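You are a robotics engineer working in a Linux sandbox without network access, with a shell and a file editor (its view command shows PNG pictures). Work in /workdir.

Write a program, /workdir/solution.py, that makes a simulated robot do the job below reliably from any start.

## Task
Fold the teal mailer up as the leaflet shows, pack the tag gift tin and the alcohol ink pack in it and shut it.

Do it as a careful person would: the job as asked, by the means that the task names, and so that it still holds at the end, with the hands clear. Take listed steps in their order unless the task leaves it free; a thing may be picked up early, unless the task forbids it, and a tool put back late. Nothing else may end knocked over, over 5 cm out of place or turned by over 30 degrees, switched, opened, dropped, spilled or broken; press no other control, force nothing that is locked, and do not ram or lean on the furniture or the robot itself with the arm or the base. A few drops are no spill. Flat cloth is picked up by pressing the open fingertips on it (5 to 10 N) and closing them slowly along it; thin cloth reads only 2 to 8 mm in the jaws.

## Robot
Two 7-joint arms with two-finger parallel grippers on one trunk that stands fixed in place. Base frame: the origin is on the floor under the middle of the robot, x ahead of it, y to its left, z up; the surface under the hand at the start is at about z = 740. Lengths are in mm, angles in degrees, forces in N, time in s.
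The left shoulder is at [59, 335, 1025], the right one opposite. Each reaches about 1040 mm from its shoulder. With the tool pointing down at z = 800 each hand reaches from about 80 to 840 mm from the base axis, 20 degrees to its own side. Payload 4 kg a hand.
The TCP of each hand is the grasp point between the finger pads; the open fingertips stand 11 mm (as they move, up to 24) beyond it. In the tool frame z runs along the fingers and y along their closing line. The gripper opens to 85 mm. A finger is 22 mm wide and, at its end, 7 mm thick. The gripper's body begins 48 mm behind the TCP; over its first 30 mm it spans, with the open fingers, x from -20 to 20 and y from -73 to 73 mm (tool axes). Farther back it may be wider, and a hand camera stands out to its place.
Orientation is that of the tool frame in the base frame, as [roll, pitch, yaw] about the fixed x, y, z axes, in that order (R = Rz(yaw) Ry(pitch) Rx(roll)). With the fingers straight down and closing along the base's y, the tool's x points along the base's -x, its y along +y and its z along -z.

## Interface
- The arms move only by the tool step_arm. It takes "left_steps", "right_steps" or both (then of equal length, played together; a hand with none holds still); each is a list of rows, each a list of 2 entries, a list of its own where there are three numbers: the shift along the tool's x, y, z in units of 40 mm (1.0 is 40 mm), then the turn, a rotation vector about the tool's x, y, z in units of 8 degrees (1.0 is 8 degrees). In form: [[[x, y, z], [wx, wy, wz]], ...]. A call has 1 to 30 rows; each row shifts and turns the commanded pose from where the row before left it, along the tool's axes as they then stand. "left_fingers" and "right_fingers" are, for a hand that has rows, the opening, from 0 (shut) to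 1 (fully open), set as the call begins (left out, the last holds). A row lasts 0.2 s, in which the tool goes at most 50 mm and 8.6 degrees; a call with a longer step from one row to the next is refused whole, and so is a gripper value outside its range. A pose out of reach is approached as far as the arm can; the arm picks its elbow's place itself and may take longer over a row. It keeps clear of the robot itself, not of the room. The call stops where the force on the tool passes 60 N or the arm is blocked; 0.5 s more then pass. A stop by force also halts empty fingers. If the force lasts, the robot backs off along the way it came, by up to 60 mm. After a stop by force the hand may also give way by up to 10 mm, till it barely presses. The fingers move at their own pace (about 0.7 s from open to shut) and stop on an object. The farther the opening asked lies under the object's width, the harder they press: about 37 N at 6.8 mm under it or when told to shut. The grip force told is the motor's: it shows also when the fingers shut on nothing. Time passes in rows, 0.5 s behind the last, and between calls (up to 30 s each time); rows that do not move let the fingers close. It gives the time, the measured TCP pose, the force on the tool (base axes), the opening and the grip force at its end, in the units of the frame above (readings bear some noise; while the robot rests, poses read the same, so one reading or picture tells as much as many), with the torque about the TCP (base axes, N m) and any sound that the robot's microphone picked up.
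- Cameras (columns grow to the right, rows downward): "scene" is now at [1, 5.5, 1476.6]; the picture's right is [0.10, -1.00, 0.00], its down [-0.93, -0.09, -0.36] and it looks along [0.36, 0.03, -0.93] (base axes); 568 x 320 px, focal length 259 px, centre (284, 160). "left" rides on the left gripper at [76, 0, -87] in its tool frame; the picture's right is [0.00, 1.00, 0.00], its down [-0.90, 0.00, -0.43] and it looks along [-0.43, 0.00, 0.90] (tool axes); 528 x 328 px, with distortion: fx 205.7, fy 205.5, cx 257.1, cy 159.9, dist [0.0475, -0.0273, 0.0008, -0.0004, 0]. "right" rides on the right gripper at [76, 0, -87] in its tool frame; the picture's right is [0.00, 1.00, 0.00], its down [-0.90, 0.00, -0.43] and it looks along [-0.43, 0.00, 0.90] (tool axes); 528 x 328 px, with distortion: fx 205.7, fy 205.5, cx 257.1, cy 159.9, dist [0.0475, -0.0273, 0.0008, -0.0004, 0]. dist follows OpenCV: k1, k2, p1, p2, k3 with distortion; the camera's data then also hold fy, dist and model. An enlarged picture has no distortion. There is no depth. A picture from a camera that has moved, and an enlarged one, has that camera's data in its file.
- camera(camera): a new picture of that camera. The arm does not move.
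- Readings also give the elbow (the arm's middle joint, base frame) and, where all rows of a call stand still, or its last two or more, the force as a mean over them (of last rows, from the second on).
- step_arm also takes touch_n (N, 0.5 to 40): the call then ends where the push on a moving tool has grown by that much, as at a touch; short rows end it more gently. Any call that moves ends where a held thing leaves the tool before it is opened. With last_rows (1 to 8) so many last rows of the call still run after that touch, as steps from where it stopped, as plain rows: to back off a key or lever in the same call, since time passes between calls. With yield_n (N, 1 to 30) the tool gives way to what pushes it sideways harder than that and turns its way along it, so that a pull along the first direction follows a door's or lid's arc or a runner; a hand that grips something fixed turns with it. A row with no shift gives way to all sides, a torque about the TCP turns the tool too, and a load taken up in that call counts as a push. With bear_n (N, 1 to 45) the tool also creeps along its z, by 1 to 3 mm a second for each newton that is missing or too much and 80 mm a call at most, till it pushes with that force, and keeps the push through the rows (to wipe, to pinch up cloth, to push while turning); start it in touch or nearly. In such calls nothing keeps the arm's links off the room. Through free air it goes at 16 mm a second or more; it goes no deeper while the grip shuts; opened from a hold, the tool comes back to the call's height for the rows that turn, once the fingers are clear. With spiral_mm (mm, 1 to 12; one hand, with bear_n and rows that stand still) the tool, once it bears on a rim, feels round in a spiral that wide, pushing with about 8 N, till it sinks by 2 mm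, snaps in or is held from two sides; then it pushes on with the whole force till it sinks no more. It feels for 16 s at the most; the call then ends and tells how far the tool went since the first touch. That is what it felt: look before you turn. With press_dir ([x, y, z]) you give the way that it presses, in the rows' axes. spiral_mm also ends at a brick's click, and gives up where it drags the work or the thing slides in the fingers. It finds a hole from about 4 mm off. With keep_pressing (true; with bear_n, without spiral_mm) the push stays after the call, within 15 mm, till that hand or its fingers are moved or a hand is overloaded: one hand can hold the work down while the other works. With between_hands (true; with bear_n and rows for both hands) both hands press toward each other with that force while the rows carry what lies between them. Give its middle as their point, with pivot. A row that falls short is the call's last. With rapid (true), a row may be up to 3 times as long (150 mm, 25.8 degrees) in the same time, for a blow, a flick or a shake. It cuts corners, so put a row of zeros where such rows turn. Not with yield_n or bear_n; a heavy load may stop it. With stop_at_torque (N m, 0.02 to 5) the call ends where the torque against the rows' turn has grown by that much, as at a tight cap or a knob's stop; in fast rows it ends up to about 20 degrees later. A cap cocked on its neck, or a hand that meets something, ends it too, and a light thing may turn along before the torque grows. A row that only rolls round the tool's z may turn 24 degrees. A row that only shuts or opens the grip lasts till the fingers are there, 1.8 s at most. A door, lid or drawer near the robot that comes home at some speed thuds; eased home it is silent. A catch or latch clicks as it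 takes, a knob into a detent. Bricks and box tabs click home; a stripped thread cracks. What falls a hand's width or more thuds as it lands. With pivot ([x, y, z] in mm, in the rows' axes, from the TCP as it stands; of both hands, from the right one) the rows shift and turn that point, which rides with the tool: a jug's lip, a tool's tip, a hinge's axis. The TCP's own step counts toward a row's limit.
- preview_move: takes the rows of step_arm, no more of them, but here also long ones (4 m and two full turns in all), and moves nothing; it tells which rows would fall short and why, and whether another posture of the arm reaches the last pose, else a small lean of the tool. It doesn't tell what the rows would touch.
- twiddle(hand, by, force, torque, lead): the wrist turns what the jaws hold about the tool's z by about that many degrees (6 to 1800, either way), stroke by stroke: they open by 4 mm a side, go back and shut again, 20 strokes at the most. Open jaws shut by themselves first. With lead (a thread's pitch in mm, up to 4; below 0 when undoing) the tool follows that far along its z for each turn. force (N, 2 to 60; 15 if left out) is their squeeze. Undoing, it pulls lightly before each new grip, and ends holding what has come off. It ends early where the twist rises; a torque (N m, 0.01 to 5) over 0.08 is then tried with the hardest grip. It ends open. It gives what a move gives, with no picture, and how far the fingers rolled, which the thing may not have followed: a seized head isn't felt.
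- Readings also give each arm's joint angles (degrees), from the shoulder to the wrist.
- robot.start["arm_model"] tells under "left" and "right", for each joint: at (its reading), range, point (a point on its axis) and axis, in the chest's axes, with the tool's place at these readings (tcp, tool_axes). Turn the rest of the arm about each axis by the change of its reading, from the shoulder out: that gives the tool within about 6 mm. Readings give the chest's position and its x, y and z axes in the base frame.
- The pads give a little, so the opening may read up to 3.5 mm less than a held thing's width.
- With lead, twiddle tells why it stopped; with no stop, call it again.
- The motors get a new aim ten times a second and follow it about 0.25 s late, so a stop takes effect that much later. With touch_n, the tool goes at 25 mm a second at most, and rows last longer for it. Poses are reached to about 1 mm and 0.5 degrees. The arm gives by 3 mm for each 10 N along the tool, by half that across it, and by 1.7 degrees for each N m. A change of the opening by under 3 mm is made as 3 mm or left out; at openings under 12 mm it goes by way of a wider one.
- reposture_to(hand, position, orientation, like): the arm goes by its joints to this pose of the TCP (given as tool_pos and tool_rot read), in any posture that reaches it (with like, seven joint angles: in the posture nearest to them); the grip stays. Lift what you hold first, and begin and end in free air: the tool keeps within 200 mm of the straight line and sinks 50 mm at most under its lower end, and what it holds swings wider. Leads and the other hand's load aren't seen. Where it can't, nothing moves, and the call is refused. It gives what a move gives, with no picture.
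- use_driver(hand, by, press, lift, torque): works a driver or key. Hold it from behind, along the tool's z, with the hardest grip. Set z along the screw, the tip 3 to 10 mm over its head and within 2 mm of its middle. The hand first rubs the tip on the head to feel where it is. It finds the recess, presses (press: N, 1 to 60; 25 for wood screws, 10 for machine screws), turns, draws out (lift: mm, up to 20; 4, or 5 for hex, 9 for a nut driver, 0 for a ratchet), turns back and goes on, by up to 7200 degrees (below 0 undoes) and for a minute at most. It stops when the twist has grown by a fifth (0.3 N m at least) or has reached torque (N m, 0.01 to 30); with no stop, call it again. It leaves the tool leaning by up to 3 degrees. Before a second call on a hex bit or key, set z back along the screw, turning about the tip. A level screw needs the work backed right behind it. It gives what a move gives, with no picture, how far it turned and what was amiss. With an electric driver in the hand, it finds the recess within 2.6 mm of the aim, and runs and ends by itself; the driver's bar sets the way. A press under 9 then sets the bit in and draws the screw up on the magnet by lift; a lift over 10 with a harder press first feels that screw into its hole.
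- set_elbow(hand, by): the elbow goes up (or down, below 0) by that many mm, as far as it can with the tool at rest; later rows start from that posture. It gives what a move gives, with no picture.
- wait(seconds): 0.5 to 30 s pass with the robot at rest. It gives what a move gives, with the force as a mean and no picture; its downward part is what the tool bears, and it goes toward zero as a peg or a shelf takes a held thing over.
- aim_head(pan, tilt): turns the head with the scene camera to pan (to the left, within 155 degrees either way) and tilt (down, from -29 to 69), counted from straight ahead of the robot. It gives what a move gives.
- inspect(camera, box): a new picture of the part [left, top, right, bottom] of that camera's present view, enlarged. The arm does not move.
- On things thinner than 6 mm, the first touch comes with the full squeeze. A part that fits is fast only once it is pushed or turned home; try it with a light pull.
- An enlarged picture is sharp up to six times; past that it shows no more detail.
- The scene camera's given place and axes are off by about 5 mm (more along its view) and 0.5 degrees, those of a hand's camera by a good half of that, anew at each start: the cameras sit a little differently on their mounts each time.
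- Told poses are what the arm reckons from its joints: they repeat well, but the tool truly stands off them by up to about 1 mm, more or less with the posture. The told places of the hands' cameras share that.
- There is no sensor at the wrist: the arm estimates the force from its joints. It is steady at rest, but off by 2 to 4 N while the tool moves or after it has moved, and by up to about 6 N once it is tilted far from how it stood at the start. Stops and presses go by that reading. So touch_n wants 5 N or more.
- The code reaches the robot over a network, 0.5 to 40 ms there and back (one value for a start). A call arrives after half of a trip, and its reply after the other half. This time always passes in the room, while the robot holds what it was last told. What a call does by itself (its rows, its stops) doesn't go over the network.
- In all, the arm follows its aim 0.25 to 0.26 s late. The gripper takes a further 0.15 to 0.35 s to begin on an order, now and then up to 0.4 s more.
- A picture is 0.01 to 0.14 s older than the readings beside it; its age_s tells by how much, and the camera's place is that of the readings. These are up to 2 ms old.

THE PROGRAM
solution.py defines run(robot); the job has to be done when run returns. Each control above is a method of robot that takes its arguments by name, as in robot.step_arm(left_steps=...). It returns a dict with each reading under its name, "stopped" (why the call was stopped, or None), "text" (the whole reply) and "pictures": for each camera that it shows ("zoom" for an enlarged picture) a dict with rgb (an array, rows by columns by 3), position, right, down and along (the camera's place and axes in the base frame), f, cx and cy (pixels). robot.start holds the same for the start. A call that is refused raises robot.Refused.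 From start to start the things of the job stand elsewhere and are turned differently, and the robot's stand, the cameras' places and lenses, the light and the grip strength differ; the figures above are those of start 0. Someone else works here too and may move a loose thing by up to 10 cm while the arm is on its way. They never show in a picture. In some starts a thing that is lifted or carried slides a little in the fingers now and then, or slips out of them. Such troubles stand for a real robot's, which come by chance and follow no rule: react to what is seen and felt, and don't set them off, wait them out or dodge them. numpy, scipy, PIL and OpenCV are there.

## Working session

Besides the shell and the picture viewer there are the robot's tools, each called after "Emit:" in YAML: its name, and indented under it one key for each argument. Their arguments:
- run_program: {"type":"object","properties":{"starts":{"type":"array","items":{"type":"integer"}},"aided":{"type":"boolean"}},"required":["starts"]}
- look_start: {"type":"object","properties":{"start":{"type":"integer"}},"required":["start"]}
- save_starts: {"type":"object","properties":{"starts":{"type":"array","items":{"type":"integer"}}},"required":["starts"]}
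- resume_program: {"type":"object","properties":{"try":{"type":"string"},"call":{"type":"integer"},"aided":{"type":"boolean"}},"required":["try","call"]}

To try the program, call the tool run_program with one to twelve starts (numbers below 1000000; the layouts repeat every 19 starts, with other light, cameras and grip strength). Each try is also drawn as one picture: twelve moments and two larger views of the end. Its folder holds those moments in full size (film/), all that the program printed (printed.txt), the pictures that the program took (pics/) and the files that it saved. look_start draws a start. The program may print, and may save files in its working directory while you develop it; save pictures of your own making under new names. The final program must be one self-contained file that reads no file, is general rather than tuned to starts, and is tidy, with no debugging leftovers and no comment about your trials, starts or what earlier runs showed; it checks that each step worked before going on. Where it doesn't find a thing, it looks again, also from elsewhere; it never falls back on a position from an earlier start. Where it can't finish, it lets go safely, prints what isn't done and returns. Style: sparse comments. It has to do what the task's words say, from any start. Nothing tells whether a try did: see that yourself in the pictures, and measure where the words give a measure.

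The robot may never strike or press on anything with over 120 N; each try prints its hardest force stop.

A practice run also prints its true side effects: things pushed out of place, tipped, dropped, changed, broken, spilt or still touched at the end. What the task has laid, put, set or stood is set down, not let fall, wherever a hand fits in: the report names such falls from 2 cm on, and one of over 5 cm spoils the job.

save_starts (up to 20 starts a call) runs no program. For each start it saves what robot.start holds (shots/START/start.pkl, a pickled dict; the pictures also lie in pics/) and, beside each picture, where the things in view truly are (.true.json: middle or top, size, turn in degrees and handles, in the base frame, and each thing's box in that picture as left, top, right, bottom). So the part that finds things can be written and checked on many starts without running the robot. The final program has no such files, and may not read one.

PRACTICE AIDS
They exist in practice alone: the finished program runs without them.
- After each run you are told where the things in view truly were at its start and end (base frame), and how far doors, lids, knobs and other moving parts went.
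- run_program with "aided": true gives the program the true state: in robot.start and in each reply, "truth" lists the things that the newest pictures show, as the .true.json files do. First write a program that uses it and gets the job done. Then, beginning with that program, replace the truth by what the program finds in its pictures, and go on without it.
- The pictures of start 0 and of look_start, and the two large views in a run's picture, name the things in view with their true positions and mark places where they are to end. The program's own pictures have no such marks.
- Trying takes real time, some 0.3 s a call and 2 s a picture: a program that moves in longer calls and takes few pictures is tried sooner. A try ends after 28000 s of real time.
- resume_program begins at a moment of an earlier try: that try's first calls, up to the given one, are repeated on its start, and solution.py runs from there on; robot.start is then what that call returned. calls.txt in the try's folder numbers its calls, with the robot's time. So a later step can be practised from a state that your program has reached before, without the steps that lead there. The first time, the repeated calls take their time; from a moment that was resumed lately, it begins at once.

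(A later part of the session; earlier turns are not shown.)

```bash
cd /workdir; cat dev/job.py
```

```text
HUB = vec(0, 67, 0)
LID_CREASE = vec(0, 57.3, 70.25)


def azimuth(hand, cam):
    """cam is given for the right hand; the left hand gets its mirror image."""
    return cam if hand == "right" else -180 - cam


def lowest(cam, lean):
    R = tool_axes(cam, *lean)
    return vec(-11 * np.clip(30 * R[2, 0], -1, 1), -7 * np.clip(30 * R[2, 1], -1, 1), TIP)


def leading(cam, way):
    """The edge of the shut fingertips that leads when the hand moves the given way."""
    x, y, _ = np.round(way @ tool_axes(cam, 0, 0))
    return vec(11 * x, 7 * y, TIP)


def about_hub(place, yaw):
    return Frame(*(place - (spin(Z, yaw) @ HUB)[:2]), yaw)


def between(frames):
    """Small steps through the frames, turning about the blank's middle."""
    steps = []
    for a, b in zip(frames, frames[1:]):
        ends, turn = np.array([a.world(HUB)[:2], b.world(HUB)[:2]]), b.yaw - a.yaw
        n = 1 + int(max(abs(turn) / 5, np.linalg.norm(ends[1] - ends[0]) / 14))
        steps += [about_hub(vec(1 - s, s) @ ends, a.yaw + s * turn) for s in np.linspace(0, 1, n + 1)[1:]]
    return steps


class Job:
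    def __init__(self, robot):
        self.robot, self.arms = robot, Arms(robot)
        self.mounts = {camera: np.zeros(6) for camera in ("scene", *HANDS)}
        self.mailer = Mailer()
        self.ink = Item("alcohol ink pack", (74, 55, 28), pink=(0, 0.3))
        self.tin = Item("tag gift tin", (117, 57, 17), pink=(0.35, 1))
        self.box = self.overview = self.table = self.first_place = self.work_place = self.turning_place = None

    # Looking

    def view(self, camera):
        if camera != "zoom":
            reply = self.robot.camera(camera=camera)
            note(reply)  #D
            return View(reply["pictures"][camera], self.mounts[camera])
        marks, (rows, columns) = self.mailer.marks(self.overview), self.overview.size
        box = np.clip([*marks.min(0) - 14, *marks.max(0) + 14], 0, [columns, rows] * 2)
        reply = self.robot.inspect(camera="scene", box=[int(k) for k in box])
        note(reply)  #D
        return View(reply["pictures"]["zoom"], self.mounts["scene"])

    def locate(self, cameras=("zoom", *HANDS), scans=None):
        """Updates the mailer's place and creases. scans gives the range of creases that have moved far."""
        mailer, known = self.mailer, dict(self.mailer.values)
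        doubt = dict.fromkeys(list(mailer.panels)[1:], 3) | dict(x=6, y=6, yaw=3)
        for attempt in range(2):
            views = [self.view(camera) for camera in cameras]
            for name, (low, high) in (scans or {}).items():
                mailer.scan(views, name, np.arange(low, high + 1, 3))
            share = mailer.fit(views, doubt)
            compare(self, views, share, known)  #D
            if share > 0.6:
                mailer.values["yaw"] = wrap(mailer.values["yaw"] + 90) - 90
                self.box = mailer.frame
                return
            mailer.values.update(known)
            if not attempt:
                mailer.search(self.view("scene"), known["yaw"] + np.arange(-48, 49, 4), 160)
        raise Stuck("the mailer is not seen where and how it should be")

    def angle(self, hand, name, low, high):
        self.locate([hand], {name: (low, high)})
        return self.mailer.values[name]

    def survey(self):
        """Finds the blank, calibrates the cameras on it and chooses where to work."""
        self.robot.aim_head(pan=0, tilt=60)
        views = []
        for cams in ((-90, -90), (0, -180)):
            self.stand_by(*cams)
            views += [self.view(hand) for hand in HANDS]
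        self.overview = scene = self.view("scene")
        self.mailer.values.update(x=450.0, y=0.0)
        self.mailer.search(scene, np.arange(-270, 90, 5), 300)
        doubt = dict(x=20, y=20, yaw=8)
        if self.mailer.fit([scene], doubt) < 0.5:
            raise Stuck("the blank is not in sight")
        views.append(self.view("zoom"))
        share = self.mailer.fit(views, doubt, list(self.mounts.values()), (20, 12, 8, 5, 3, 3))
        compare(self, views, share, {}); log('  mounts', *self.mounts.values())  #D
        if share < 0.7:
            raise Stuck("the cameras do not agree on the blank")
        self.box = self.mailer.frame

        x, y = GRID[:, 0, 0], GRID[0, :, 1]
        light = scene.plan(scene.brightness)[:, abs(y) < 400]
        edge = x[1:-1][(np.median(light[2:] - light[:-2], 1) > 0.2) & (x[1:-1] < 500)].max(initial=150)
        bare = scene.plan(scene.wood | (cv2.dilate(self.mailer.silhouette(scene), np.ones((5, 5))) > 0)) > 0.5
        _, labels = cv2.connectedComponents((~bare[:, abs(y) < 300]).astype("u1"))
        back = x[np.isin(labels, labels[-1][labels[-1] > 0]).any(1)].min(initial=x[-1])
        sides = y[bare[x > edge + 20][0]]
        self.table = (edge < GRID[..., 0]) & (GRID[..., 0] < back) & (max(sides[0], -640) < y) & (y < min(sides[-1], 640))
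        self.turning_place = vec(min(back - 280, max(edge + 190, 450)), 0)
        self.first_place = Frame(min(back - 312, max(edge + 105, 420)), 0, -90)
        self.work_place = Frame(max(edge + 155, min(back - 200, 470)), 0, -90)
        log('  table', edge, back, sides[[0, -1]], 'places', self.turning_place, self.first_place.o, self.work_place.o)  #D

    def find(self, item):
        for reach in (0, 90, -90):
            if reach:
                self.arms.go({h: self.arms.aim[h] + vec(reach, 0, 0, 0, 0, 0) * (1 if reach > 0 else 2) for h in HANDS})
            if any(item.spot(self.view(camera), self.table, self.mailer) for camera in ("scene", *HANDS)):
                return
        raise Stuck(f"the {item.name} is not in sight")

    # Moving

    def go(self, hand, poses, grip=None, **options):
        return self.arms.go({hand: poses}, None if grip is None else {hand: grip}, **options)

    def both(self, *stages, **options):
        return self.arms.go({hand: [stage[hand] for stage in stages] for hand in HANDS}, **options)

    def shifted(self, hand, by):
        return self.arms.aim[hand] + np.r_[self.box.R @ by, 0, 0, 0]

    def force(self, hand):
        return self.arms.force(hand) @ self.box.R

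    def lag(self, hand):
        return (self.arms.measured(hand) - self.arms.aim[hand])[:3] @ self.box.R

    def rise(self, hand, z):
        if self.arms.aim[hand][2] < TABLE + TIP + z:
            self.go(hand, self.shifted(hand, Z * (TABLE + TIP + z - self.arms.aim[hand][2])))

    def park(self, **cams):
        """Takes hands up and out to their own sides and turns them there."""
        ways, goals = {}, {}
        for hand, cam in cams.items():
            now = self.arms.aim[hand]
            goal = goals[hand] = vec(440, -SIDE[hand] * 270, TABLE + 270, cam - 90, 0, 0)
            ways[hand] = [np.r_[now[:2], max(now[2], TABLE + 150), now[3:]], np.r_[goal[:3], now[3:]]]
            if self.arms.last[hand + "_joint angles"][5] > 0:
                ways[hand][1][4:] = 0
        self.arms.go(ways, dict.fromkeys(cams, 0), speed=45)
        for hand in cams:
            if self.arms.tangled(hand):
                joints(self.arms, hand)  #D
                self.arms.reposture(hand, goals[hand])
        self.arms.go(goals)

    def stand_by(self, left=-90, right=-90):
        self.park(left=left, right=right)

    def hold(self, hand, place, cam, lean, force, height=110):
        """Pins the card to the table with the shut fingers."""
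        p, point = vec(*place, CARD), lowest(cam, lean)
        up = -tool_axes(0, *lean)[:, 2]
        for _ in range(3):
            before = self.box.world(p)
            self.go(hand, self.box.pose(p + height * up, cam, lean, point), 0)
            self.locate(("zoom", hand))
            if np.linalg.norm(self.box.world(p) - before) < 8:
                break
        self.go(hand, self.box.pose(p + 8 * up, cam, lean, point))
        tare = self.force(hand)
        self.go(hand, self.box.pose(p - 4 * Z, cam, lean, point), speed=5)
        for _ in range(3):
            miss = self.force(hand) - tare - force
            if np.abs(miss).max() > 2.5:
                self.go(hand, self.shifted(hand, np.clip(miss / (2.6, 2.6, 3.5), -4, 4)), speed=4)
        show(self.arms, self.box, 'hold', [hand])  #D

    def let_go(self, hand, height=110):
        up = -tool_axes(*self.arms.aim[hand][3:])[:, 2]
        self.go(hand, [self.arms.aim[hand] + np.r_[h * up, 0, 0, 0] for h in (14, height)])

    def at_edge(self, crease, out, length, angle, cam, lean=(0, 0), over=0):
        """The pose that meets a flap's edge at that angle, the fingertips reaching past it by over."""
        along, inner = out * cos(angle) + Z * sin(angle), Z * cos(angle) - out * sin(angle)
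        down = tool_axes(cam, *lean)[:, 2]
        p = crease + length * along - HALF * inner + over * (down if down @ inner < 0 else -along)
        return self.box.pose(p, cam, lean, leading(cam, -out))

    def pry(self, hand, name, enough, crease, out, length, cam, push, top, rows, sag=0):
        """Lifts a flap by the friction of the fingertips against its edge, till it stays up by enough degrees.
        push is how far the arm is to give, in mm."""
        normal = tool_axes(cam, 0, 0)[:, 0]
        normal *= np.sign(normal @ out)

        def at(angle, depth, dz=0):
            shift = self.box.R @ (-depth * spin(np.cross(out, Z), angle) @ normal + dz * Z)
            return self.at_edge(crease, out, length, angle, cam) + np.r_[shift, 0, 0, 0]

        for attempt in range(9):
            self.go(hand, at(top, -14), 0, speed=12 if attempt else 35)
            if self.angle(hand, name, 0, top) > enough:
                return
            self.go(hand, [at(0, -8, 25), at(0, -5, 5)])
            self.go(hand, at(0, -5, -2), speed=3)
            dz = self.lag(hand)[2] - 2
            self.go(hand, [at(0, -5, dz - 3), at(0, push - 1, dz - 3)], speed=3)
            depth = push - 1 + np.clip(push - self.lag(hand) @ normal, -4, 5)
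            log('  pry %s dz %.1f up %.1f lag %.1f depth %.1f' % (name, dz, self.lag(hand)[2] - 3, self.lag(hand) @ normal, depth))  #D
            arc = [at(a, depth + sag * min(a / 25, 1), dz) for a in np.linspace(0, top, rows + 1)[1:]]
            self.go(hand, [at(0, depth, dz - 3), *arc], speed=40)
            angles(self.arms, self.box, 'pried', [hand], [hand])  #D
        raise Stuck(f"the {name} panel does not come up")

    # Carrying

    def hand_for(self, item):
        return "left" if item.frame.o[1] > self.box.o[1] else "right"

    def pick(self, hand, item, cam):
        """Grips the item across its width, the hand turned as near to the azimuth cam as may be."""
        width, height = item.size[1:]

        def at(z):
            return vec(*item.frame.o[:2], TABLE + z + tip_length(width), cam + wrap(item.values["yaw"] - cam, 180), 0, 0)

        for _ in range(4):
            before = at(105)
            self.go(hand, before, 85)
            if not item.spot(self.view(hand), self.table, self.mailer):
                raise Stuck(f"the {item.name} is not where it was")
            compare_item(item)  #D
            if np.linalg.norm(at(105)[:2] - before[:2]) < 15:
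                break
        self.go(hand, [at(90), at(height + 8)])
        if not self.go(hand, at(item.grip_height), speed=15, touch_n=12):
            raise Stuck(f"the fingers came down on the {item.name}")
        self.go(hand, [], width - 8, rest=5)
        self.check_grip(hand, item)
        self.arms.holding = True

    def check_grip(self, hand, item):
        log('  grip', self.arms.opening(hand), self.arms.last[hand + '_grip_force'])  #D
        if abs(self.arms.opening(hand) - item.size[1]) > 4.5:
            raise Stuck(f"the {item.name} is not held")

    def set_down(self, hand, item, at, floor, opening):
        """Lowers the item along at(height of its underside) till it rests, and opens the fingers."""
        self.go(hand, at(floor + 10), speed=20)
        self.check_grip(hand, item)
        for z in np.arange(floor + 1, floor - 12, -3):
            self.go(hand, at(z), speed=4, rest=2)
            show(self.arms, self.box, 'down %.0f' % z, [hand])  #D
            if self.lag(hand)[2] > 1.7:
                break
        self.arms.holding = False
        self.go(hand, [], opening, rest=3)

    def clear_table(self):
        """Sets the items aside where they lie in the way of the blank or the hands."""
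        self.stand_by(0, -180)
        self.locate()
        frames = [self.box, *between([*self.route(self.first_place), self.work_place])]
        rims = [*self.mailer.rims]
        swept = [f.world(rim) for f in frames for rim in rims]
        swept.append(self.work_place.world(np.c_[rectangle(-285, 285, -75, 50), np.zeros(4)]))
        free = cv2.distanceTransform(1 - paint(GRID.shape[:2], map(cells, swept)), cv2.DIST_L2, 5) * CELL
        inland = cv2.distanceTransform(self.table.astype("u1"), cv2.DIST_L2, 5) * CELL
        for item in (self.ink, self.tin):
            self.find(item)
            corners = np.vstack(item.outlines(self.overview))
            log('  room for', item.name, View.sample(free, cells(corners)).min())  #D
            if View.sample(free, cells(corners)).min() > 14:
                continue
            hand, half = self.hand_for(item), item.size[1] / 2
            spots = GRID[(cv2.erode(free, np.ones((item.size[0] // CELL, 1))) > half + 25) & (inland > 65) & (GRID[..., 0] < 600)]
            if not len(spots):
                raise Stuck(f"there is no room for the {item.name}")
            spot = spots[np.argmin(np.linalg.norm(spots - item.frame.o, axis=1))]
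            cam = azimuth(hand, -180) - 90
            self.pick(hand, item, cam)
            cam += wrap(-cam, 180) if self.arms.aim[hand][3] < cam else 180 + wrap(-cam, 180)

            def at(z):
                return vec(*spot[:2], TABLE + z + item.grip_height + tip_length(item.size[1]), cam, 0, 0)

            log('  spot', spot, cam, self.arms.aim[hand][3])  #D
            self.go(hand, [self.shifted(hand, 10 * Z), at(10)], speed=20)
            self.set_down(hand, item, at, 0, 75)
            self.stand_by(0, -180)

    # Sliding the blank

    def route(self, goal):
        """The stops on the blank's way to the goal. Large turns are made where there is room for them."""
        yaw = goal.yaw + wrap(self.box.yaw - goal.yaw)
        stops = [about_hub(self.turning_place, a) for a in (yaw, goal.yaw) if abs(yaw - goal.yaw) > 8]
        return [Frame(*self.box.o[:2], yaw), *stops, goal]

    def drag(self, by):
        """Presses two fingertips on the blank's base and draws it along. They slip by about a quarter."""
        def at(shift, z):
            poses = {}
            for hand, s in SIDE.items():
                pair = Frame(*(self.box.o[:2] + shift), -90)
                lean = (s * 8, -np.clip((pair.o[0] - 600) / 5, 0, 24))
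                poses[hand] = pair.pose((s * 92, 0, CARD + z), -90, lean, lowest(-90, lean))
            return poses

        self.stand_by()
        self.both(at(0, 90), at(0, 8))
< truncated lines 315-392 >
... speed=15)
        self.go("right", [lift(a) for a in np.linspace(6, 30, 6)[1:]], speed=25)
        if self.angle("right", "back", 0, 45) < 18:
            raise Stuck("the back wall slipped off the finger")
        self.go("right", [lift(a) for a in (*np.linspace(30, 74, 6)[1:], *np.linspace(74, 22, 6))], speed=25)
        self.mailer.values["back"] = 35.0
        self.let_go("left", 120)
        self.locate(("zoom", "left"), {"back": (15, 60)})
        self.hold("left", (-195, -10), -90, (-15, 0), (0, 0, 20))
        self.go("right", [lift(a) for a in np.linspace(22, 108, 11)[1:]], speed=25)
        self.go("right", [bend(a) for a in (*np.linspace(108, 132, 5), *np.linspace(134, 155, 11))], speed=15, rest=4)
        angles(self.arms, self.box, 'over', ['right'], ['right'])  #D
        self.robot.wait(seconds=10)
        self.go("right", [*map(bend, np.linspace(150, 108, 8)), *map(lift, (100, 90, 78)), lift(78, 190)], speed=25)
        self.go("right", self.box.pose((190, 150, 170), -90))
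        self.let_go("left", 130)
        self.stand_by()
        self.mailer.values.update({"back": 87.0, "lid": 0.0, "left back ear": -18.0, "right back ear": -18.0})
        self.locate(scans={"back": (60, 120), "lid": (-15, 45)})
        self.expect("back", 76, 104)

    def expect(self, name, low, high):
        if not low < self.mailer.values[name] < high:
            raise Stuck(f"the {name} panel stands at {self.mailer.values[name]:.0f} degrees")

    def fold_front(self):
        self.hold("left", (0, 15), -108, (-26, -2), (0, 4, 24))
        self.pry("right", "front", 8, vec(24, -56.5, HALF), -Y, 68.5, -90, 7.5, 42, 6)

        def at(a, length=68.5):
            lean = np.interp(a, [14, 90], [0, 22]), np.interp(a, [14, 40, 90], [-12, -20, 0])
            return self.at_edge(vec(64, -56.5, HALF), -Y, length, a, -90, lean, np.interp(a, [14, 30], [9, 12]))

        self.go("right", [at(25, 85), at(14, 80), at(14)], speed=15)
        self.go("right", [at(a) for a in np.linspace(14, 154, 16)], speed=20)
        angles(self.arms, self.box, 'over', ['right'], ['right'])  #D
        self.robot.wait(seconds=8)
        self.go("right", [at(a) for a in np.linspace(150, 70, 10)], speed=20)
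        self.rise("right", 130)
        self.let_go("left", 130)
        self.stand_by()
        self.mailer.values.update({"front": 88.0, "left front ear": -18.0, "right front ear": -18.0})
        self.locate(scans={"front": (1, 120)})
        self.expect("front", 74, 106)

    def fold_ears(self, hand):
        s, other = SIDE[hand], OTHER[hand]
        cam = azimuth(hand, -180)
        self.stand_by(0, -180)
        self.hold(other, (-s * 200, -5), azimuth(other, -180), (-s * 12, 0), (0, 0, 15))
        for back, rake, reach, z, top in ((1, 41, 36, 21, 145), (-1, 0, 38, 38, 148)):
            def at(a, off=0):
                turn = spin(X, -back) @ spin(Z, -s * back * a)
                turned, *lean = tool_angles(turn @ tool_axes(cam, s * rake, 0), cam - s * back * a)
                p = vec(s * 89.8, back * 56.5, HALF) + turn @ vec(s * reach, 0, z)
                return self.box.pose(p, turned, lean, (0, 0, TIP + off))

            name = f"{hand} {'back' if back > 0 else 'front'} ear"
            self.go(hand, [at(-15, 110), at(-15, 50)], 45)
            self.go(hand, at(-15), speed=20)
            self.go(hand, [], 0, rest=3)
            self.check_pinch(hand, name)
            self.go(hand, [at(a) for a in np.linspace(-15, top, 23)[1:]])
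            angles(self.arms, self.box, 'over', [hand], [hand]); joints(self.arms, hand)  #D
            self.robot.wait(seconds=4)
            self.go(hand, [at(a) for a in np.linspace(135, 90, 7)])
            self.go(hand, [], 24, rest=2)
            self.go(hand, at(90, 90))
            self.mailer.values[name] = 88.0
            if back > 0:
                self.go(hand, self.shifted(hand, 125 * Z))
                joints(self.arms, hand)  #D
                if not self.arms.reposture(hand, self.box.pose((s * 200, -70, 230), cam)):
                    self.park(**{hand: cam})
        self.let_go(other, 130)

    def check_pinch(self, hand, name):
        log('  pinch', name, self.arms.opening(hand))  #D
        if not 0.8 < self.arms.opening(hand) < 7:
            raise Stuck(f"the {name} is not between the fingers")

    def fold_side(self, hand):
        s, other = SIDE[hand], OTHER[hand]
        cam, out = azimuth(hand, -360), s * X
        self.park(**{hand: cam, other: -90})
        self.hold(other, (-s * 20, -4), -90, (-s * 6, 0), (-s * 3, 0, 24), 130)
        top, foot = vec(s * 165.7, -14, HALF), vec(s * 93.3, -14, HALF)
        self.pry(hand, hand + " inner", 8, top, out, 68.8, cam, 7, 55, 7)

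        def inner(a, length=68.8):
            lean = s * np.interp(a, [14, 100, 170], [8, 8, 20]), 0
            over = np.interp(a, [14, 30, 100, 170], [9, 12, 14, 26])
            return self.at_edge(top + Z * np.interp(a, [90, 180], [0, 4]), out, length, a, cam, lean, over)

        self.go(hand, [inner(25, 85), inner(12, 80), inner(12)], speed=15)
        self.go(hand, [inner(a) for a in np.linspace(12, 180, 16)[1:]], speed=20)
        angles(self.arms, self.box, 180, [hand], [hand])  #D
        self.robot.wait(seconds=5)
        self.go(hand, [inner(a) for a in np.linspace(170, 70, 8)], speed=20)
        self.mailer.values.update({hand + " top": 55.0, hand + " inner": 55.0})
        self.locate((hand, "zoom"), {hand + " inner": (-45, 90)})
        self.pry(hand, hand + " wall", 15, foot, out, 77, cam, 6, 50, 7)

        def outer(a, gap=0):
            ridge = foot + max((spin(-s * Y, a) @ vec(s * r, 0, z) for r, z in ((76, 0), (69.1, -HALF))), key=lambda p: s * p[0])
            return self.box.pose(ridge + gap * out - 12 * Z, cam, (s * np.interp(a, [45, 90], [0, 12]), 0), leading(cam, -out))

        self.go(hand, [outer(35, 20), outer(15, 8)], speed=20)
        self.go(hand, [outer(a) for a in np.linspace(15, 88, 9)], speed=20)
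        self.robot.wait(seconds=3)
        self.go(hand, [outer(75), outer(60), outer(45), outer(40, 25)], speed=20)
        self.angle(hand, hand + " wall", 20, 75)
        self.roll(hand)

    def roll(self, hand):
        """One hand carries the side wall upright and presses it down, the other sweeps its inner half home."""
        s, other = SIDE[hand], OTHER[hand]

        def ridge(a, off):
            p = vec(s * 93.3, -18, HALF) + spin(-s * Y, a) @ vec(s * (77 + off), 0, -1)
            return self.box.pose(p, azimuth(hand, -360), (s * np.interp(a, [46, 90], [30, 1]), -2))

        def sweep(a, r=54):
            p = vec(s * 88, -5, 74) + spin(-s * Y, a) @ vec(-s * r, 0, HALF)
            return self.box.pose(p, -90, (-s * np.interp(a, [55, 85], [42, 48]), 0), leading(-90, s * X))

        self.go(hand, [ridge(47, 24), ridge(47, 6)], 0)
        self.go(hand, ridge(47, -4), speed=4)
        self.go(hand, [ridge(a, -4) for a in (60, 70, 80, 90)], speed=10)
        self.go(hand, ridge(90.5, -8), speed=4)
        angles(self.arms, self.box, 'press', [hand], [hand])  #D
        self.go(other, [self.shifted(other, 24 * Z), self.box.pose((-s * 25, -6, 90), -90, (-s * 15, 0)), sweep(-25, 70), sweep(-8)])
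        self.go(other, [sweep(a) for a in np.linspace(0, 76, 9)], speed=10)
        clicks = 0
        for home in (94, 96, 98):
            self.arms.go({other: sweep(home), hand: ridge(93, -9)}, speed=4, rest=2)
            angles(self.arms, self.box, home, [hand], HANDS)  #D
            for off in (-13, -17, -21, -25):
                clicks += self.arms.last["text"].count("click")
                if clicks < 2:
                    self.arms.go({other: sweep(home + 1), hand: ridge(94, off)}, speed=3, rest=2)
                    show(self.arms, self.box, off)  #D
            clicks += self.arms.last["text"].count("click")
            if clicks >= 2:
                break
        self.go(other, [sweep(70), sweep(30)], speed=10)
        self.go(hand, ridge(94, -26), speed=4, rest=2)
        self.go(hand, [self.shifted(hand, Z * z) for z in (25, 90)], speed=15)
        self.go(other, self.box.pose((-s * 40, -20, 150), -90, (-s * 20, 0)))
        self.stand_by()
        self.mailer.values.update({f"{hand} {name}": 90.0 for name in ("wall", "top", "inner", "front ear", "back ear")})
        self.locate(scans={hand + " wall": (30, 90)})
        self.expect(hand + " wall", 84, 96)

    # Packing and shutting

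    def pack(self, item):
        self.find(item)
        hand = self.hand_for(item)
        if item is self.ink:
            cam, lean, v, floor, opening = -90, (0, 0), 2, CARD, 66
        else:
            cam, lean, v, floor, opening = azimuth(hand, -180), (0, -4), -5, CARD + self.ink.size[2], 62
        self.pick(hand, item, cam - 90)

        def at(z, v=v):
            return self.box.pose((0, v, z + item.grip_height), cam, lean, (0, 0, tip_length(item.size[1])))

        self.go(hand, self.shifted(hand, 85 * Z), speed=15)
        self.go(hand, [at(88, -40), at(85)], speed=25)
        self.set_down(hand, item, at, floor, opening)
        self.go(hand, [at(85), at(110, -40)], speed=15)
        self.stand_by(0, -180)
        self.locate()

    def fold_wings(self):
        """Turns both wings in, tips them into the box with the lid, and creases the tuck over the front wall."""
        def wing(hand, a, lid, rake, off=0):
            s, cam = SIDE[hand], azimuth(hand, -180)
            tip, turn = spin(X, lid), spin(Z, -s * a)
            turned, *lean = tool_angles(tip @ turn @ tool_axes(cam, s * rake, 0), cam - s * a)
            return self.box.pose(LID_CREASE + tip @ (s * 82 * X + turn @ vec(s * 43, 0, 70)), turned, lean, (0, 0, TIP + off))

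        def both(*stages, **options):
            self.arms.go({h: [wing(h, *stage) for stage in stages] for h in HANDS}, **options)

        def pinch():
            self.arms.go({}, dict.fromkeys(HANDS, 0), rest=4)
            for hand in HANDS:
                self.check_pinch(hand, hand + " wing")

        def behind(lid, gap=0):
            p = vec(np.interp(lid, [35, 60], [-50, -25]), HALF + gap, np.interp(lid, [35, 65, 88], [150, 165, 181]))
            return self.box.pose(LID_CREASE + spin(X, lid) @ p, -90, (-5, 0), (11, 0, TIP))

        def over_rim(a):
            p = vec(-25, -57.85, 70.25) + spin(X, 90 + a) @ vec(0, CARD, 43 - a / 9)
            return self.box.pose(p, -90, (-5, 0), (-11, 0, TIP))

        self.arms.go({h: self.box.pose((SIDE[h] * 230, 40, 200), azimuth(h, -180)) for h in HANDS}, dict.fromkeys(HANDS, 30))
        both((0, 0, 5, 50))
        both((0, 0, 5), speed=15)
        pinch()
        both(*((a, 0, 5) for a in np.linspace(0, 95, 9)[1:]))
        self.arms.go({}, dict.fromkeys(HANDS, 13), rest=3)
        both((95, 0, -7))
        pinch()
        both(*((95 - a / 15, a, -7) for a in np.linspace(0, 34, 7)[1:]))
        angles(self.arms, self.box, 34, ['scene'], HANDS); joints(self.arms, 'left'); joints(self.arms, 'right')  #D
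        self.go("left", [], 16, rest=3)
        self.go("left", wing("left", 93, 34, -7, 70))
        self.go("left", [self.box.pose((-170, -20, 260), 45), self.box.pose((-170, 0, 260), -90)], 0)
        self.go("left", [self.box.pose((-50, 20, 250), -90), behind(28, 10), behind(34)])
        self.go("right", [], 16, rest=3)
        self.go("right", wing("right", 93, 34, -7, 70))
        self.go("right", self.box.pose((180, -10, 200), -360), 0)
        self.go("right", [self.box.pose((u, -5, z), -360, (5, 0)) for u, z in ((105, 150), (98.7, 80))])
        self.go("right", self.box.pose((98, -5, 62.6), -360, (5, 0)), speed=5)
        self.go("left", [behind(a) for a in np.linspace(35, 89, 9)[1:]], speed=15)
        angles(self.arms, self.box, 89, ['scene'], HANDS)  #D
        self.go("left", [over_rim(a) for a in np.linspace(0, 52, 8)], speed=3)
        angles(self.arms, self.box, 52, ['scene'], HANDS)  #D
        self.robot.wait(seconds=3)
        self.go("left", [over_rim(40), self.box.pose((-25, -126, 62), -90, (-5, 0)), self.box.pose((0, -150, 80), -90)], speed=15)
        self.let_go("right", 50)
        self.mailer.values.update({"left wing": 88.0, "right wing": 88.0, "lid": 75.0, "tuck": 25.0})

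    def shut(self):
        """One hand backs the box and then presses the lid, the other guides the tuck's edge in through the notch."""
        def backing(v, z):
            return self.box.pose((5, v, z), -360, (14, 15), leading(-360, -Y))

        def guide(v, z):
            return self.box.pose((0, v, z), -90, (-12, 0), (-11, 0, TIP))

        def on_lid(a, gap=0):
            return self.box.pose(LID_CREASE + spin(X, a) @ vec(10, HALF + gap, 50), -360, (14, 20), (0, 0, TIP + 4))

        self.locate(scans={"lid": (50, 89), "tuck": (0, 60)})
        self.go("right", [self.box.pose((90, 90, 130), -360, (0, 15)), backing(75, 110), backing(66, 58)])
        self.go("right", backing(58, 58), speed=5)
        self.go("left", guide(-122, 54), speed=15)
        self.go("left", [guide(-100, 54), guide(-66, 74), guide(-49, 74)], speed=8)
        angles(self.arms, self.box, 'in', ['scene'], HANDS)  #D
        self.go("left", guide(-49, 55), speed=4)
        self.go("right", [backing(70, 100), on_lid(30, 15), on_lid(40)], speed=15)
        self.go("right", [on_lid(a) for a in (50, 58, 66, 74)], speed=6)
        angles(self.arms, self.box, 74, ['scene'], HANDS)  #D
        self.go("left", [guide(-54, 76), guide(-90, 110), self.box.pose((-150, -90, 160), -90)], speed=15)
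        self.go("right", [on_lid(a) for a in (84, 92, 97)], speed=6)
        angles(self.arms, self.box, 97, ['scene'], HANDS)  #D
        self.robot.wait(seconds=4)
        self.go("right", on_lid(50, 40), speed=10)
        self.stand_by()
        self.mailer.values.update(lid=90.0, tuck=90.0)
        self.locate(scans={"lid": (60, 90), "tuck": (0, 90)})
        self.expect("lid", 86, 96)


def run(robot):
    job = Job(robot)
    steps = [
        ("finding the blank", job.survey),
        ("clearing the table", job.clear_table),
        ("turning the blank", job.turn),
        ("the back wall", job.fold_back),
        ("moving the blank", job.advance),
        ("the front wall", job.fold_front),
        ("the right ears", lambda: job.fold_ears("right")),
        ("the left ears", lambda: job.fold_ears("left")),
        ("the right side", lambda: job.fold_side("right")),
        ("the left side", lambda: job.fold_side("left")),
        ("packing the alcohol ink pack", lambda: job.pack(job.ink)),
        ("packing the tag gift tin", lambda: job.pack(job.tin)),
        ("the wings", job.fold_wings),
        ("shutting the lid", job.shut),
    ]
    steps = pick_steps(job, steps)  #D
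    for k, (name, step) in enumerate(steps):
        try:
            begin(job, name)  #D
            step()
        except Stuck as trouble:
            log('STUCK', trouble)  #D
            print(f"Not done: {', '.join(name for name, _ in steps[k:])} ({trouble}).")
            return
    begin(job, 'end')  #D
```

```bash
cd /workdir; sed -n 312,396p dev/job.py
```

```text
        self.stand_by()
        self.both(at(0, 90), at(0, 8))
        self.both(at(0, -3), speed=5)
        self.both(at(1.3 * by, -3), speed=15)
        self.both(at(1.3 * by, 8), at(1.3 * by, 100))
        self.mailer.values.update(zip("xy", self.box.o[:2] + by))

    def shove(self, route, seat, start, cam, flip=0):
        """Cages the blank between two fingertips and takes it along the route. Only upright fingertips
        that bear on the table stay off the card."""
        def at(frame, place, z):
            frame = Frame(*frame.o[:2], frame.yaw + flip)
            return {h: frame.pose((s * place[0], place[1] * cos(flip), z + floor[h]), azimuth(h, cam)) for h, s in SIDE.items()}

        floor = dict.fromkeys(HANDS, 0)
        self.both(at(route[0], start, 90))
        joints(self.arms, 'left'); joints(self.arms, 'right')  #D
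        self.locate(HANDS)
        if not self.is_at(route[0], 8):
            return
        route[0] = Frame(*self.box.o[:2], route[0].yaw + wrap(self.box.yaw - route[0].yaw))
        self.both(at(route[0], start, 6))
        self.both(at(route[0], start, -2), speed=4)
        floor = {h: self.lag(h)[2] - 2 for h in HANDS}
        show(self.arms, self.box, 'touch')  #D
        self.both(at(route[0], start, -3), at(route[0], seat, -3), speed=8)
        self.both(*(at(frame, seat, -3) for frame in between(route)), speed=20)
        show(self.arms, self.box, 'shoved'); joints(self.arms, 'left'); joints(self.arms, 'right')  #D
        self.both(at(route[-1], start, 8), at(route[-1], start, 100))
        self.mailer.values.update(x=route[-1].o[0], y=route[-1].o[1], yaw=route[-1].yaw)

    def is_at(self, goal, within=15):
        return np.linalg.norm(self.box.world(HUB) - goal.world(HUB)) < within and abs(wrap(self.box.yaw - goal.yaw)) < 3

    def turn(self):
        """Lays the blank square before the robot, the lid away from it."""
        for _ in range(7):
            self.stand_by(0, -180)
            self.locate()
            if self.is_at(self.first_place):
                return
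            route = self.route(self.first_place)
            askew = route[0].yaw - self.first_place.yaw
            flip = -180 * np.sign(askew) * (abs(askew) > 93)
            if flip:
                route[2:] = [about_hub(self.turning_place, self.first_place.yaw + 86 * np.sign(askew))]
            if max(np.linalg.norm(self.box.world((s * 150 * cos(flip), 139, 0))[:2] - (59, -335 * s)) for s in (1, -1)) > 735:
                way = route[1].o[:2] - self.box.o[:2]
                self.drag(way * min(1, 90 / np.linalg.norm(way)))
            else:
                self.shove(route, (120.5, 129.5), (150, 139), -180, flip)
        raise Stuck("the blank does not come into place")

    def advance(self):
        """Pushes the blank away from the table's edge, now that the lid stands out of the leaflet's way."""
        for _ in range(3):
            self.stand_by()
            self.locate()
            if self.box.o[0] > self.work_place.o[0] - 15:
                return
            self.shove([self.box, self.work_place], (149.5, -69), (163, -83), -90)
        raise Stuck("the blank does not come into place")

    # Folding

    def fold_back(self):
        self.stand_by()
        self.hold("left", (27, 20), -90, (-15, 0), (-1, -2, 20))
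        self.go("right", self.box.pose((150, 200, 100), -109))
        self.pry("right", "back", 5, vec(97, 56.5, HALF), Y, 164.7, -109, 4.5, 40, 8, 1)

        def lift(a, length=160):
            lean = np.interp(a, [10, 40, 75, 115], [0, 28, 28, 5]), np.interp(a, [60, 120], [0, 8])
            return self.at_edge(vec(101, 56.5, HALF), Y, length, a, -90, lean, np.interp(a, [6, 12, 80, 110], [14, 15, 15, 30]))

        def bend(a):
            u, length, lean = (np.interp(a, (108, 122, 132), k) for k in ((101, 55, 40), (130, 100, 62), (8, 24, 14)))
            return self.at_edge(vec(u, 56.5, HALF), Y, length, a, -90, (9, lean))

        self.go("right", [lift(20, 190), lift(6, 175), lift(6)], speed=15)
        self.go("right", [lift(a) for a in np.linspace(6, 30, 6)[1:]], speed=25)
        if self.angle("right", "back", 0, 45) < 18:
            raise Stuck("the back wall slipped off the finger")
        self.go("right", [lift(a) for a in (*np.linspace(30, 74, 6)[1:], *np.linspace(74, 22, 6))], speed=25)
```

```bash
cd /workdir; cat dev/see.py
```

```text
CARD = 2.7
HALF = CARD / 2
CELL = 4
GRID = np.mgrid[100:1000:CELL, -720:721:CELL, TABLE:TABLE + 1][..., 0].transpose(1, 2, 0)


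def rectangle(u0, u1, v0, v1):
    return [(u0, v0), (u1, v0), (u1, v1), (u0, v1)]


def paint(size, polygons):
    mask = np.zeros(size, "u1")
    for polygon in polygons:
        cv2.fillPoly(mask, [np.round(polygon * 8).astype("i4")], 1, shift=3)
    return mask


def cells(points):
    """Columns and rows of places in the table's grid."""
    return (points - GRID[0, 0])[..., 1::-1] / CELL


def mailer_panels():
    """name: (parent, a point of the crease, the direction away from it, outline), all on the flat blank."""
    corner = [(57 + 20 * cos(a), 277 + 20 * sin(a)) for a in (0, 30, 60, 90)]
    notch = [(10 * cos(a), -125 + 10 * sin(a)) for a in (180, 135, 90, 45, 0)]
    panels = {
        "base": (None, (0, 0), Y, rectangle(-93.3, 93.3, -56.5, 56.5)),
        "front": ("base", (0, -56.5), -Y, [(89.8, -125), (89.8, -56.5), (-89.8, -56.5), (-89.8, -125), *notch]),
        "back": ("base", (0, 56.5), Y, rectangle(-89.8, 89.8, 56.5, 125.4)),
        "lid": ("back", (0, 125.4), Y, rectangle(-82, 82, 125.4, 235.2)),
        "tuck": ("lid", (0, 235.2), Y, [(-77, 235.2), (77, 235.2), *corner, *[(-u, v) for u, v in corner[::-1]]]),
    }
    ear = np.array([(89.8, 59), (141, 59), (141, 108), (117, 121), (89.8, 122.5)])
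    for hand, s in SIDE.items():
        for name, parent, u, outline in (
                ("front ear", "front", 89.8, ear * (1, -1)),
                ("back ear", "back", 89.8, ear),
                ("wing", "lid", 82, [(82, 127), (100, 131), (120, 146), (141, 172), (141, 206.5), (82, 228)]),
                ("wall", "base", 93.3, rectangle(93.3, 162.4, -57.5, 57.5)),
                ("top", hand + " wall", 162.4, rectangle(162.4, 169.1, -55, 55)),
                ("inner", hand + " top", 169.1, [(169.1, -53.5), (234.5, -51), (234.5, 51), (169.1, 53.5)])):
            panels[f"{hand} {name}"] = (parent, (s * u, 0), s * X, np.multiply(outline, (s, 1)))
    return panels


class View:
    """A picture with its camera. The mount's error (mm, degrees, in camera axes) is shared by that camera's views."""

    def __init__(self, picture, mount):
        self.picture, self.mount = picture, mount
        self.size = picture["rgb"].shape[:2]
        r, g, b = np.moveaxis(picture["rgb"].astype("f4") + 4, -1, 0)
        yellow, red = np.log((r + g) / (2 * b)), np.log(r / g)
        warm = (yellow > 0.35) & (red > 0) & (r > 50)
        wood_yellow, wood_red = (np.median(c[warm]) if warm.any() else 0.5 for c in (yellow, red))
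        yellow = cv2.GaussianBlur(yellow / wood_yellow - 1, (0, 0), 0.6)
        red = cv2.GaussianBlur(red - wood_red, (0, 0), 0.6)
        self.wood = (yellow > -0.35) & (abs(red) < 0.17) & (r > 35)
        self.teal = (red < -0.42) & (g > 18)
        self.pink = (red > 0.2) & (r > 50)
        self.strange = np.minimum(np.hypot(yellow, 2 * red), 0.8)
        self.green, self.brightness = g - r, np.log(r)

    def camera(self):
        axes = np.array([self.picture[k] for k in ("right", "down", "along")])
        return self.picture["position"] + self.mount[:3] @ axes, spin(self.mount[3:], 1) @ axes

    def project(self, points):
        position, axes = self.camera()
        p = (points - position) @ axes.T
        x, y = np.moveaxis(np.clip(p[..., :2] / np.maximum(p[..., 2:], 1), -9, 9), -1, 0)
        k1, k2, p1, p2, k3 = self.picture.get("dist", np.zeros(5))
        r = np.minimum(x * x + y * y, 2.6)
        g = 1 + r * (k1 + r * (k2 + r * k3))
        x, y = x * g + 2 * p1 * x * y + p2 * (r + 2 * x * x), y * g + p1 * (r + 2 * y * y) + 2 * p2 * x * y
        f, fy = self.picture["f"], self.picture.get("fy", self.picture["f"])
        return np.stack([self.picture["cx"] + f * x, self.picture["cy"] + fy * y], -1) - 0.5

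    def plan(self, layer, z=0):
        """The layer as it falls on the table's grid."""
        return self.sample(layer, self.project(GRID + Z * z))

    @staticmethod
    def sample(layer, pixels):
        where = pixels.astype("f4").reshape(len(pixels), -1, 2)
        return cv2.remap(layer.astype("f4"), where, None, cv2.INTER_LINEAR).reshape(pixels.shape[:-1])


class Shape:
    """Flat plates whose outline is fitted to pictures. Its values are x, y, yaw and any angles."""

    def __init__(self, outlines, half, values):
        self.values, self.half = values, half
        self.rims = []
        for outline in outlines:
            corners = np.array(outline, float)
            corners = corners[::1 if cv2.contourArea(corners.astype("f4"), True) > 0 else -1]
            sides = zip(corners, np.roll(corners, -1, 0))
            rim = np.vstack([np.linspace(a, b, int(np.hypot(*(b - a)) / 5) + 1, endpoint=False) for a, b in sides])
            self.rims.append(np.c_[rim, np.zeros(len(rim))])

    @property
    def frame(self):
        return Frame(*(self.values[k] for k in ("x", "y", "yaw")))

    def outlines(self, view):
        """The rims of the faces that the camera looks at, in the base frame."""
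        eye = view.camera()[0]
        return [rim @ R.T + t + R[:, 2] * self.half * np.sign((eye - t) @ R[:, 2]) for rim, (R, t) in zip(self.rims, self.plates())]

    def silhouette(self, view):
        return paint(view.size, [view.project(o) for o in self.outlines(view)])

    def marks(self, view):
        """The middles of all the rims' pieces, in pixels."""
        return view.project(np.vstack([(o + np.roll(o, -1, 0)) / 2 for o in self.outlines(view)]))

    def edges(self, view, reach):
        """Which marks found the thing's edge within reach pixels, their outward normals, the edge's place, and how many were in sight."""
        rims = [view.project(o) for o in self.outlines(view)]
        steps = np.vstack([(np.roll(p, -1, 0) - p) * np.sign(cv2.contourArea(p.astype("f4"), True)) for p in rims])
        normals = steps[:, ::-1] * (1, -1) / (np.hypot(*steps.T)[:, None] + 1e-6)
        marks, mask = self.marks(view), paint(view.size, rims)
        rim = (view.sample(1 - mask, marks + 2.5 * normals) > 0.99) & (view.sample(mask, marks - 2.5 * normals) > 0.99)
        offsets = np.arange(-reach - 3, reach + 4)
        probes = marks[:, None] + offsets[:, None] * normals[:, None]
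        inside, contrast = (view.sample(layer, probes) for layer in self.layers(view))
        inside, wood = inside > 0.5, view.sample(view.wood, probes) > 0.5
        drop = inside[:, 1:-5] & inside[:, 3:-3] & ~inside[:, 4:-2] & wood[:, 6:]
        at = np.argmin(np.where(drop, abs(offsets[3:-3] + 0.5), 99), 1)
        window = at[:, None] + np.arange(1, 6)
        fall = np.maximum(np.take_along_axis(-np.diff(contrast), window, 1), 1e-6) ** 2
        place = (fall * (offsets[window] + 0.5)).sum(1) / fall.sum(1)
        found = rim & drop.any(1)
        in_sight = rim & (inside | wood)[:, [reach, reach + 6]].all(1)
        return found, normals[found], (marks + place[:, None] * normals)[found], in_sight.sum()

    def fit(self, views, doubt, mounts=(), reaches=(12, 8, 5, 3, 3)):
        """Adjusts the values named in doubt (their spreads) and the given mounts. Returns the share of the outline that fits."""
        slots = [(self.values, k, self.values[k], s) for k, s in doubt.items()]
        slots += [(m, i, 0, 4 if i < 3 else 0.4) for m in mounts for i in range(6)]
        prior, spread = np.array([s[2:] for s in slots], float).T
        for reach in reaches:
            edges = [self.edges(v, reach) for v in views]

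            def misfit():
                return np.concatenate([((self.marks(v)[e[0]] - e[2]) * e[1]).sum(1) for v, e in zip(views, edges)])

            miss, columns = misfit(), []
            for holder, key, *_ in slots:
                holder[key] += 0.01
                columns.append((misfit() - miss) / 0.01)
                holder[key] -= 0.01
            J, step = np.array(columns).T, np.zeros(len(slots))
            strayed = np.array([holder[key] for holder, key, *_ in slots]) - prior
            for scale in (reach, reach / 2, reach / 4, reach / 5):
                w = 0.5 / (1 + ((miss + J @ step) / scale) ** 2) ** 2
                step = -np.linalg.solve(J.T @ (J * w[:, None]) + np.diag(spread ** -2), J.T @ (w * miss) + strayed / spread ** 2)
            for (holder, key, *_), change in zip(slots, step):
                holder[key] += change
        return (abs(miss + J @ step) < 1.5).sum() / (sum(e[3] for e in edges) + 10)

    def evidence(self, view):
        return self.layers(view)[0].astype("f4") - view.wood

    def scan(self, views, name, trials):
        """Sets one value to the trial at which the silhouette covers the thing best, in doubt to the nearest."""
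        evidence, scores, expected = [self.evidence(v) for v in views], [], self.values[name]
        for self.values[name] in trials:
            scores.append(sum((e * self.silhouette(v)).sum() for v, e in zip(views, evidence)))
        self.values[name] = float(trials[np.argmax(scores - abs(trials - expected) * np.ptp(scores) / 600)])

    def search(self, view, yaws, reach):
        """Finds the thing within reach of where it was, by its silhouette cast on the table. Returns the match."""
        m = int(self.radius / CELL)
        n = m + int(reach / CELL)
        centre, eye, best = self.frame.o, view.camera()[0], (-np.inf,)
        evidence = view.sample(self.evidence(view), view.project(np.mgrid[-n:n + 1, -n:n + 1, :1][..., 0].T * CELL + centre))
        for self.values["yaw"] in yaws:
            casts = [eye + (o - eye) * (eye[2] - TABLE) / (eye[2] - o[:, 2:]) for o in self.outlines(view)]
            template = paint((2 * m + 1, 2 * m + 1), [(c - centre)[:, :2] / CELL + m for c in casts])
            _, score, _, place = cv2.minMaxLoc(cv2.matchTemplate(evidence, template.astype("f4"), cv2.TM_CCORR))
            best = max(best, (score, self.values["yaw"], *(centre[:2] + (np.array(place) + m - n) * CELL)))
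        self.values.update(zip(("yaw", "x", "y"), map(float, best[1:])))
        return best[0]


class Mailer(Shape):
    radius = 330

    def __init__(self):
        self.panels = mailer_panels()
        super().__init__([p[3] for p in self.panels.values()], HALF, dict.fromkeys(self.panels, 0.0) | dict(x=450.0, y=0.0, yaw=-90.0))

    def plates(self):
        frame = self.frame
        plates = {None: (frame.R, frame.world(HALF * Z))}
        for name, (parent, point, out, _) in self.panels.items():
            (R, t), turn, p = plates[parent], spin((out[1], -out[0], 0), self.values[name]), vec(*point, 0)
            plates[name] = R @ turn, t + R @ (p - turn @ p)
        return list(plates.values())[1:]

    def layers(self, view):
        return view.teal, view.green


class Item(Shape):
    radius = 130

    def __init__(self, name, size, pink):
        self.name, self.size, self.pink = name, size, pink
        self.grip_height = 0.36 * size[2]
        sizes = [np.roll(size, -k) / 2 for k in range(3) for _ in range(2)]
        super().__init__([rectangle(-a, a, -b, b) for a, b, _ in sizes], 0, dict(x=450.0, y=0.0, yaw=0.0, z=0.0))

    def plates(self):
        frame = self.frame
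        axes = [np.roll(frame.R, -k, 1) for k in range(3)]
        middle = frame.world(Z * (self.values["z"] + self.size[2] / 2))
        return [(R, middle + s * R[:, 2] * self.size[k - 1] / 2) for k, R in enumerate(axes) for s in (1, -1)]

    def layers(self, view):
        return ~view.wood, view.strange

    def spot(self, view, table, mailer):
        """Looks for a patch of this thing's size and colour that lies on its own on the table."""
        height = self.size[2] / 2
        bare = view.wood | (cv2.dilate(mailer.silhouette(view), np.ones((5, 5))) > 0)
        patches = cv2.morphologyEx((view.plan(bare, height) < 0.5).astype("u1"), cv2.MORPH_OPEN, np.ones((3, 3)))
        count, labels, stats, _ = cv2.connectedComponentsWithStats(patches)
        pink, options = view.plan(view.pink, height), []
        for k in range(1, count):
            share, patch = stats[k, cv2.CC_STAT_AREA] * CELL ** 2 / (self.size[0] * self.size[1]), labels == k
            if 0.6 < share < 2.4 and table[patch].mean() > 0.7 and self.pink[0] <= pink[patch].mean() <= self.pink[1]:
                options.append((abs(np.log(share / 1.3)), *GRID[patch].mean(0)[:2]))
        if not options:
            return False
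        self.values.update(zip("xy", min(options)[1:]), z=0.0)
        self.search(view, np.arange(0, 180, 6), 20)
        return self.fit([view], dict(x=10, y=10, yaw=8), reaches=(5, 3, 3)) > 0.45
```

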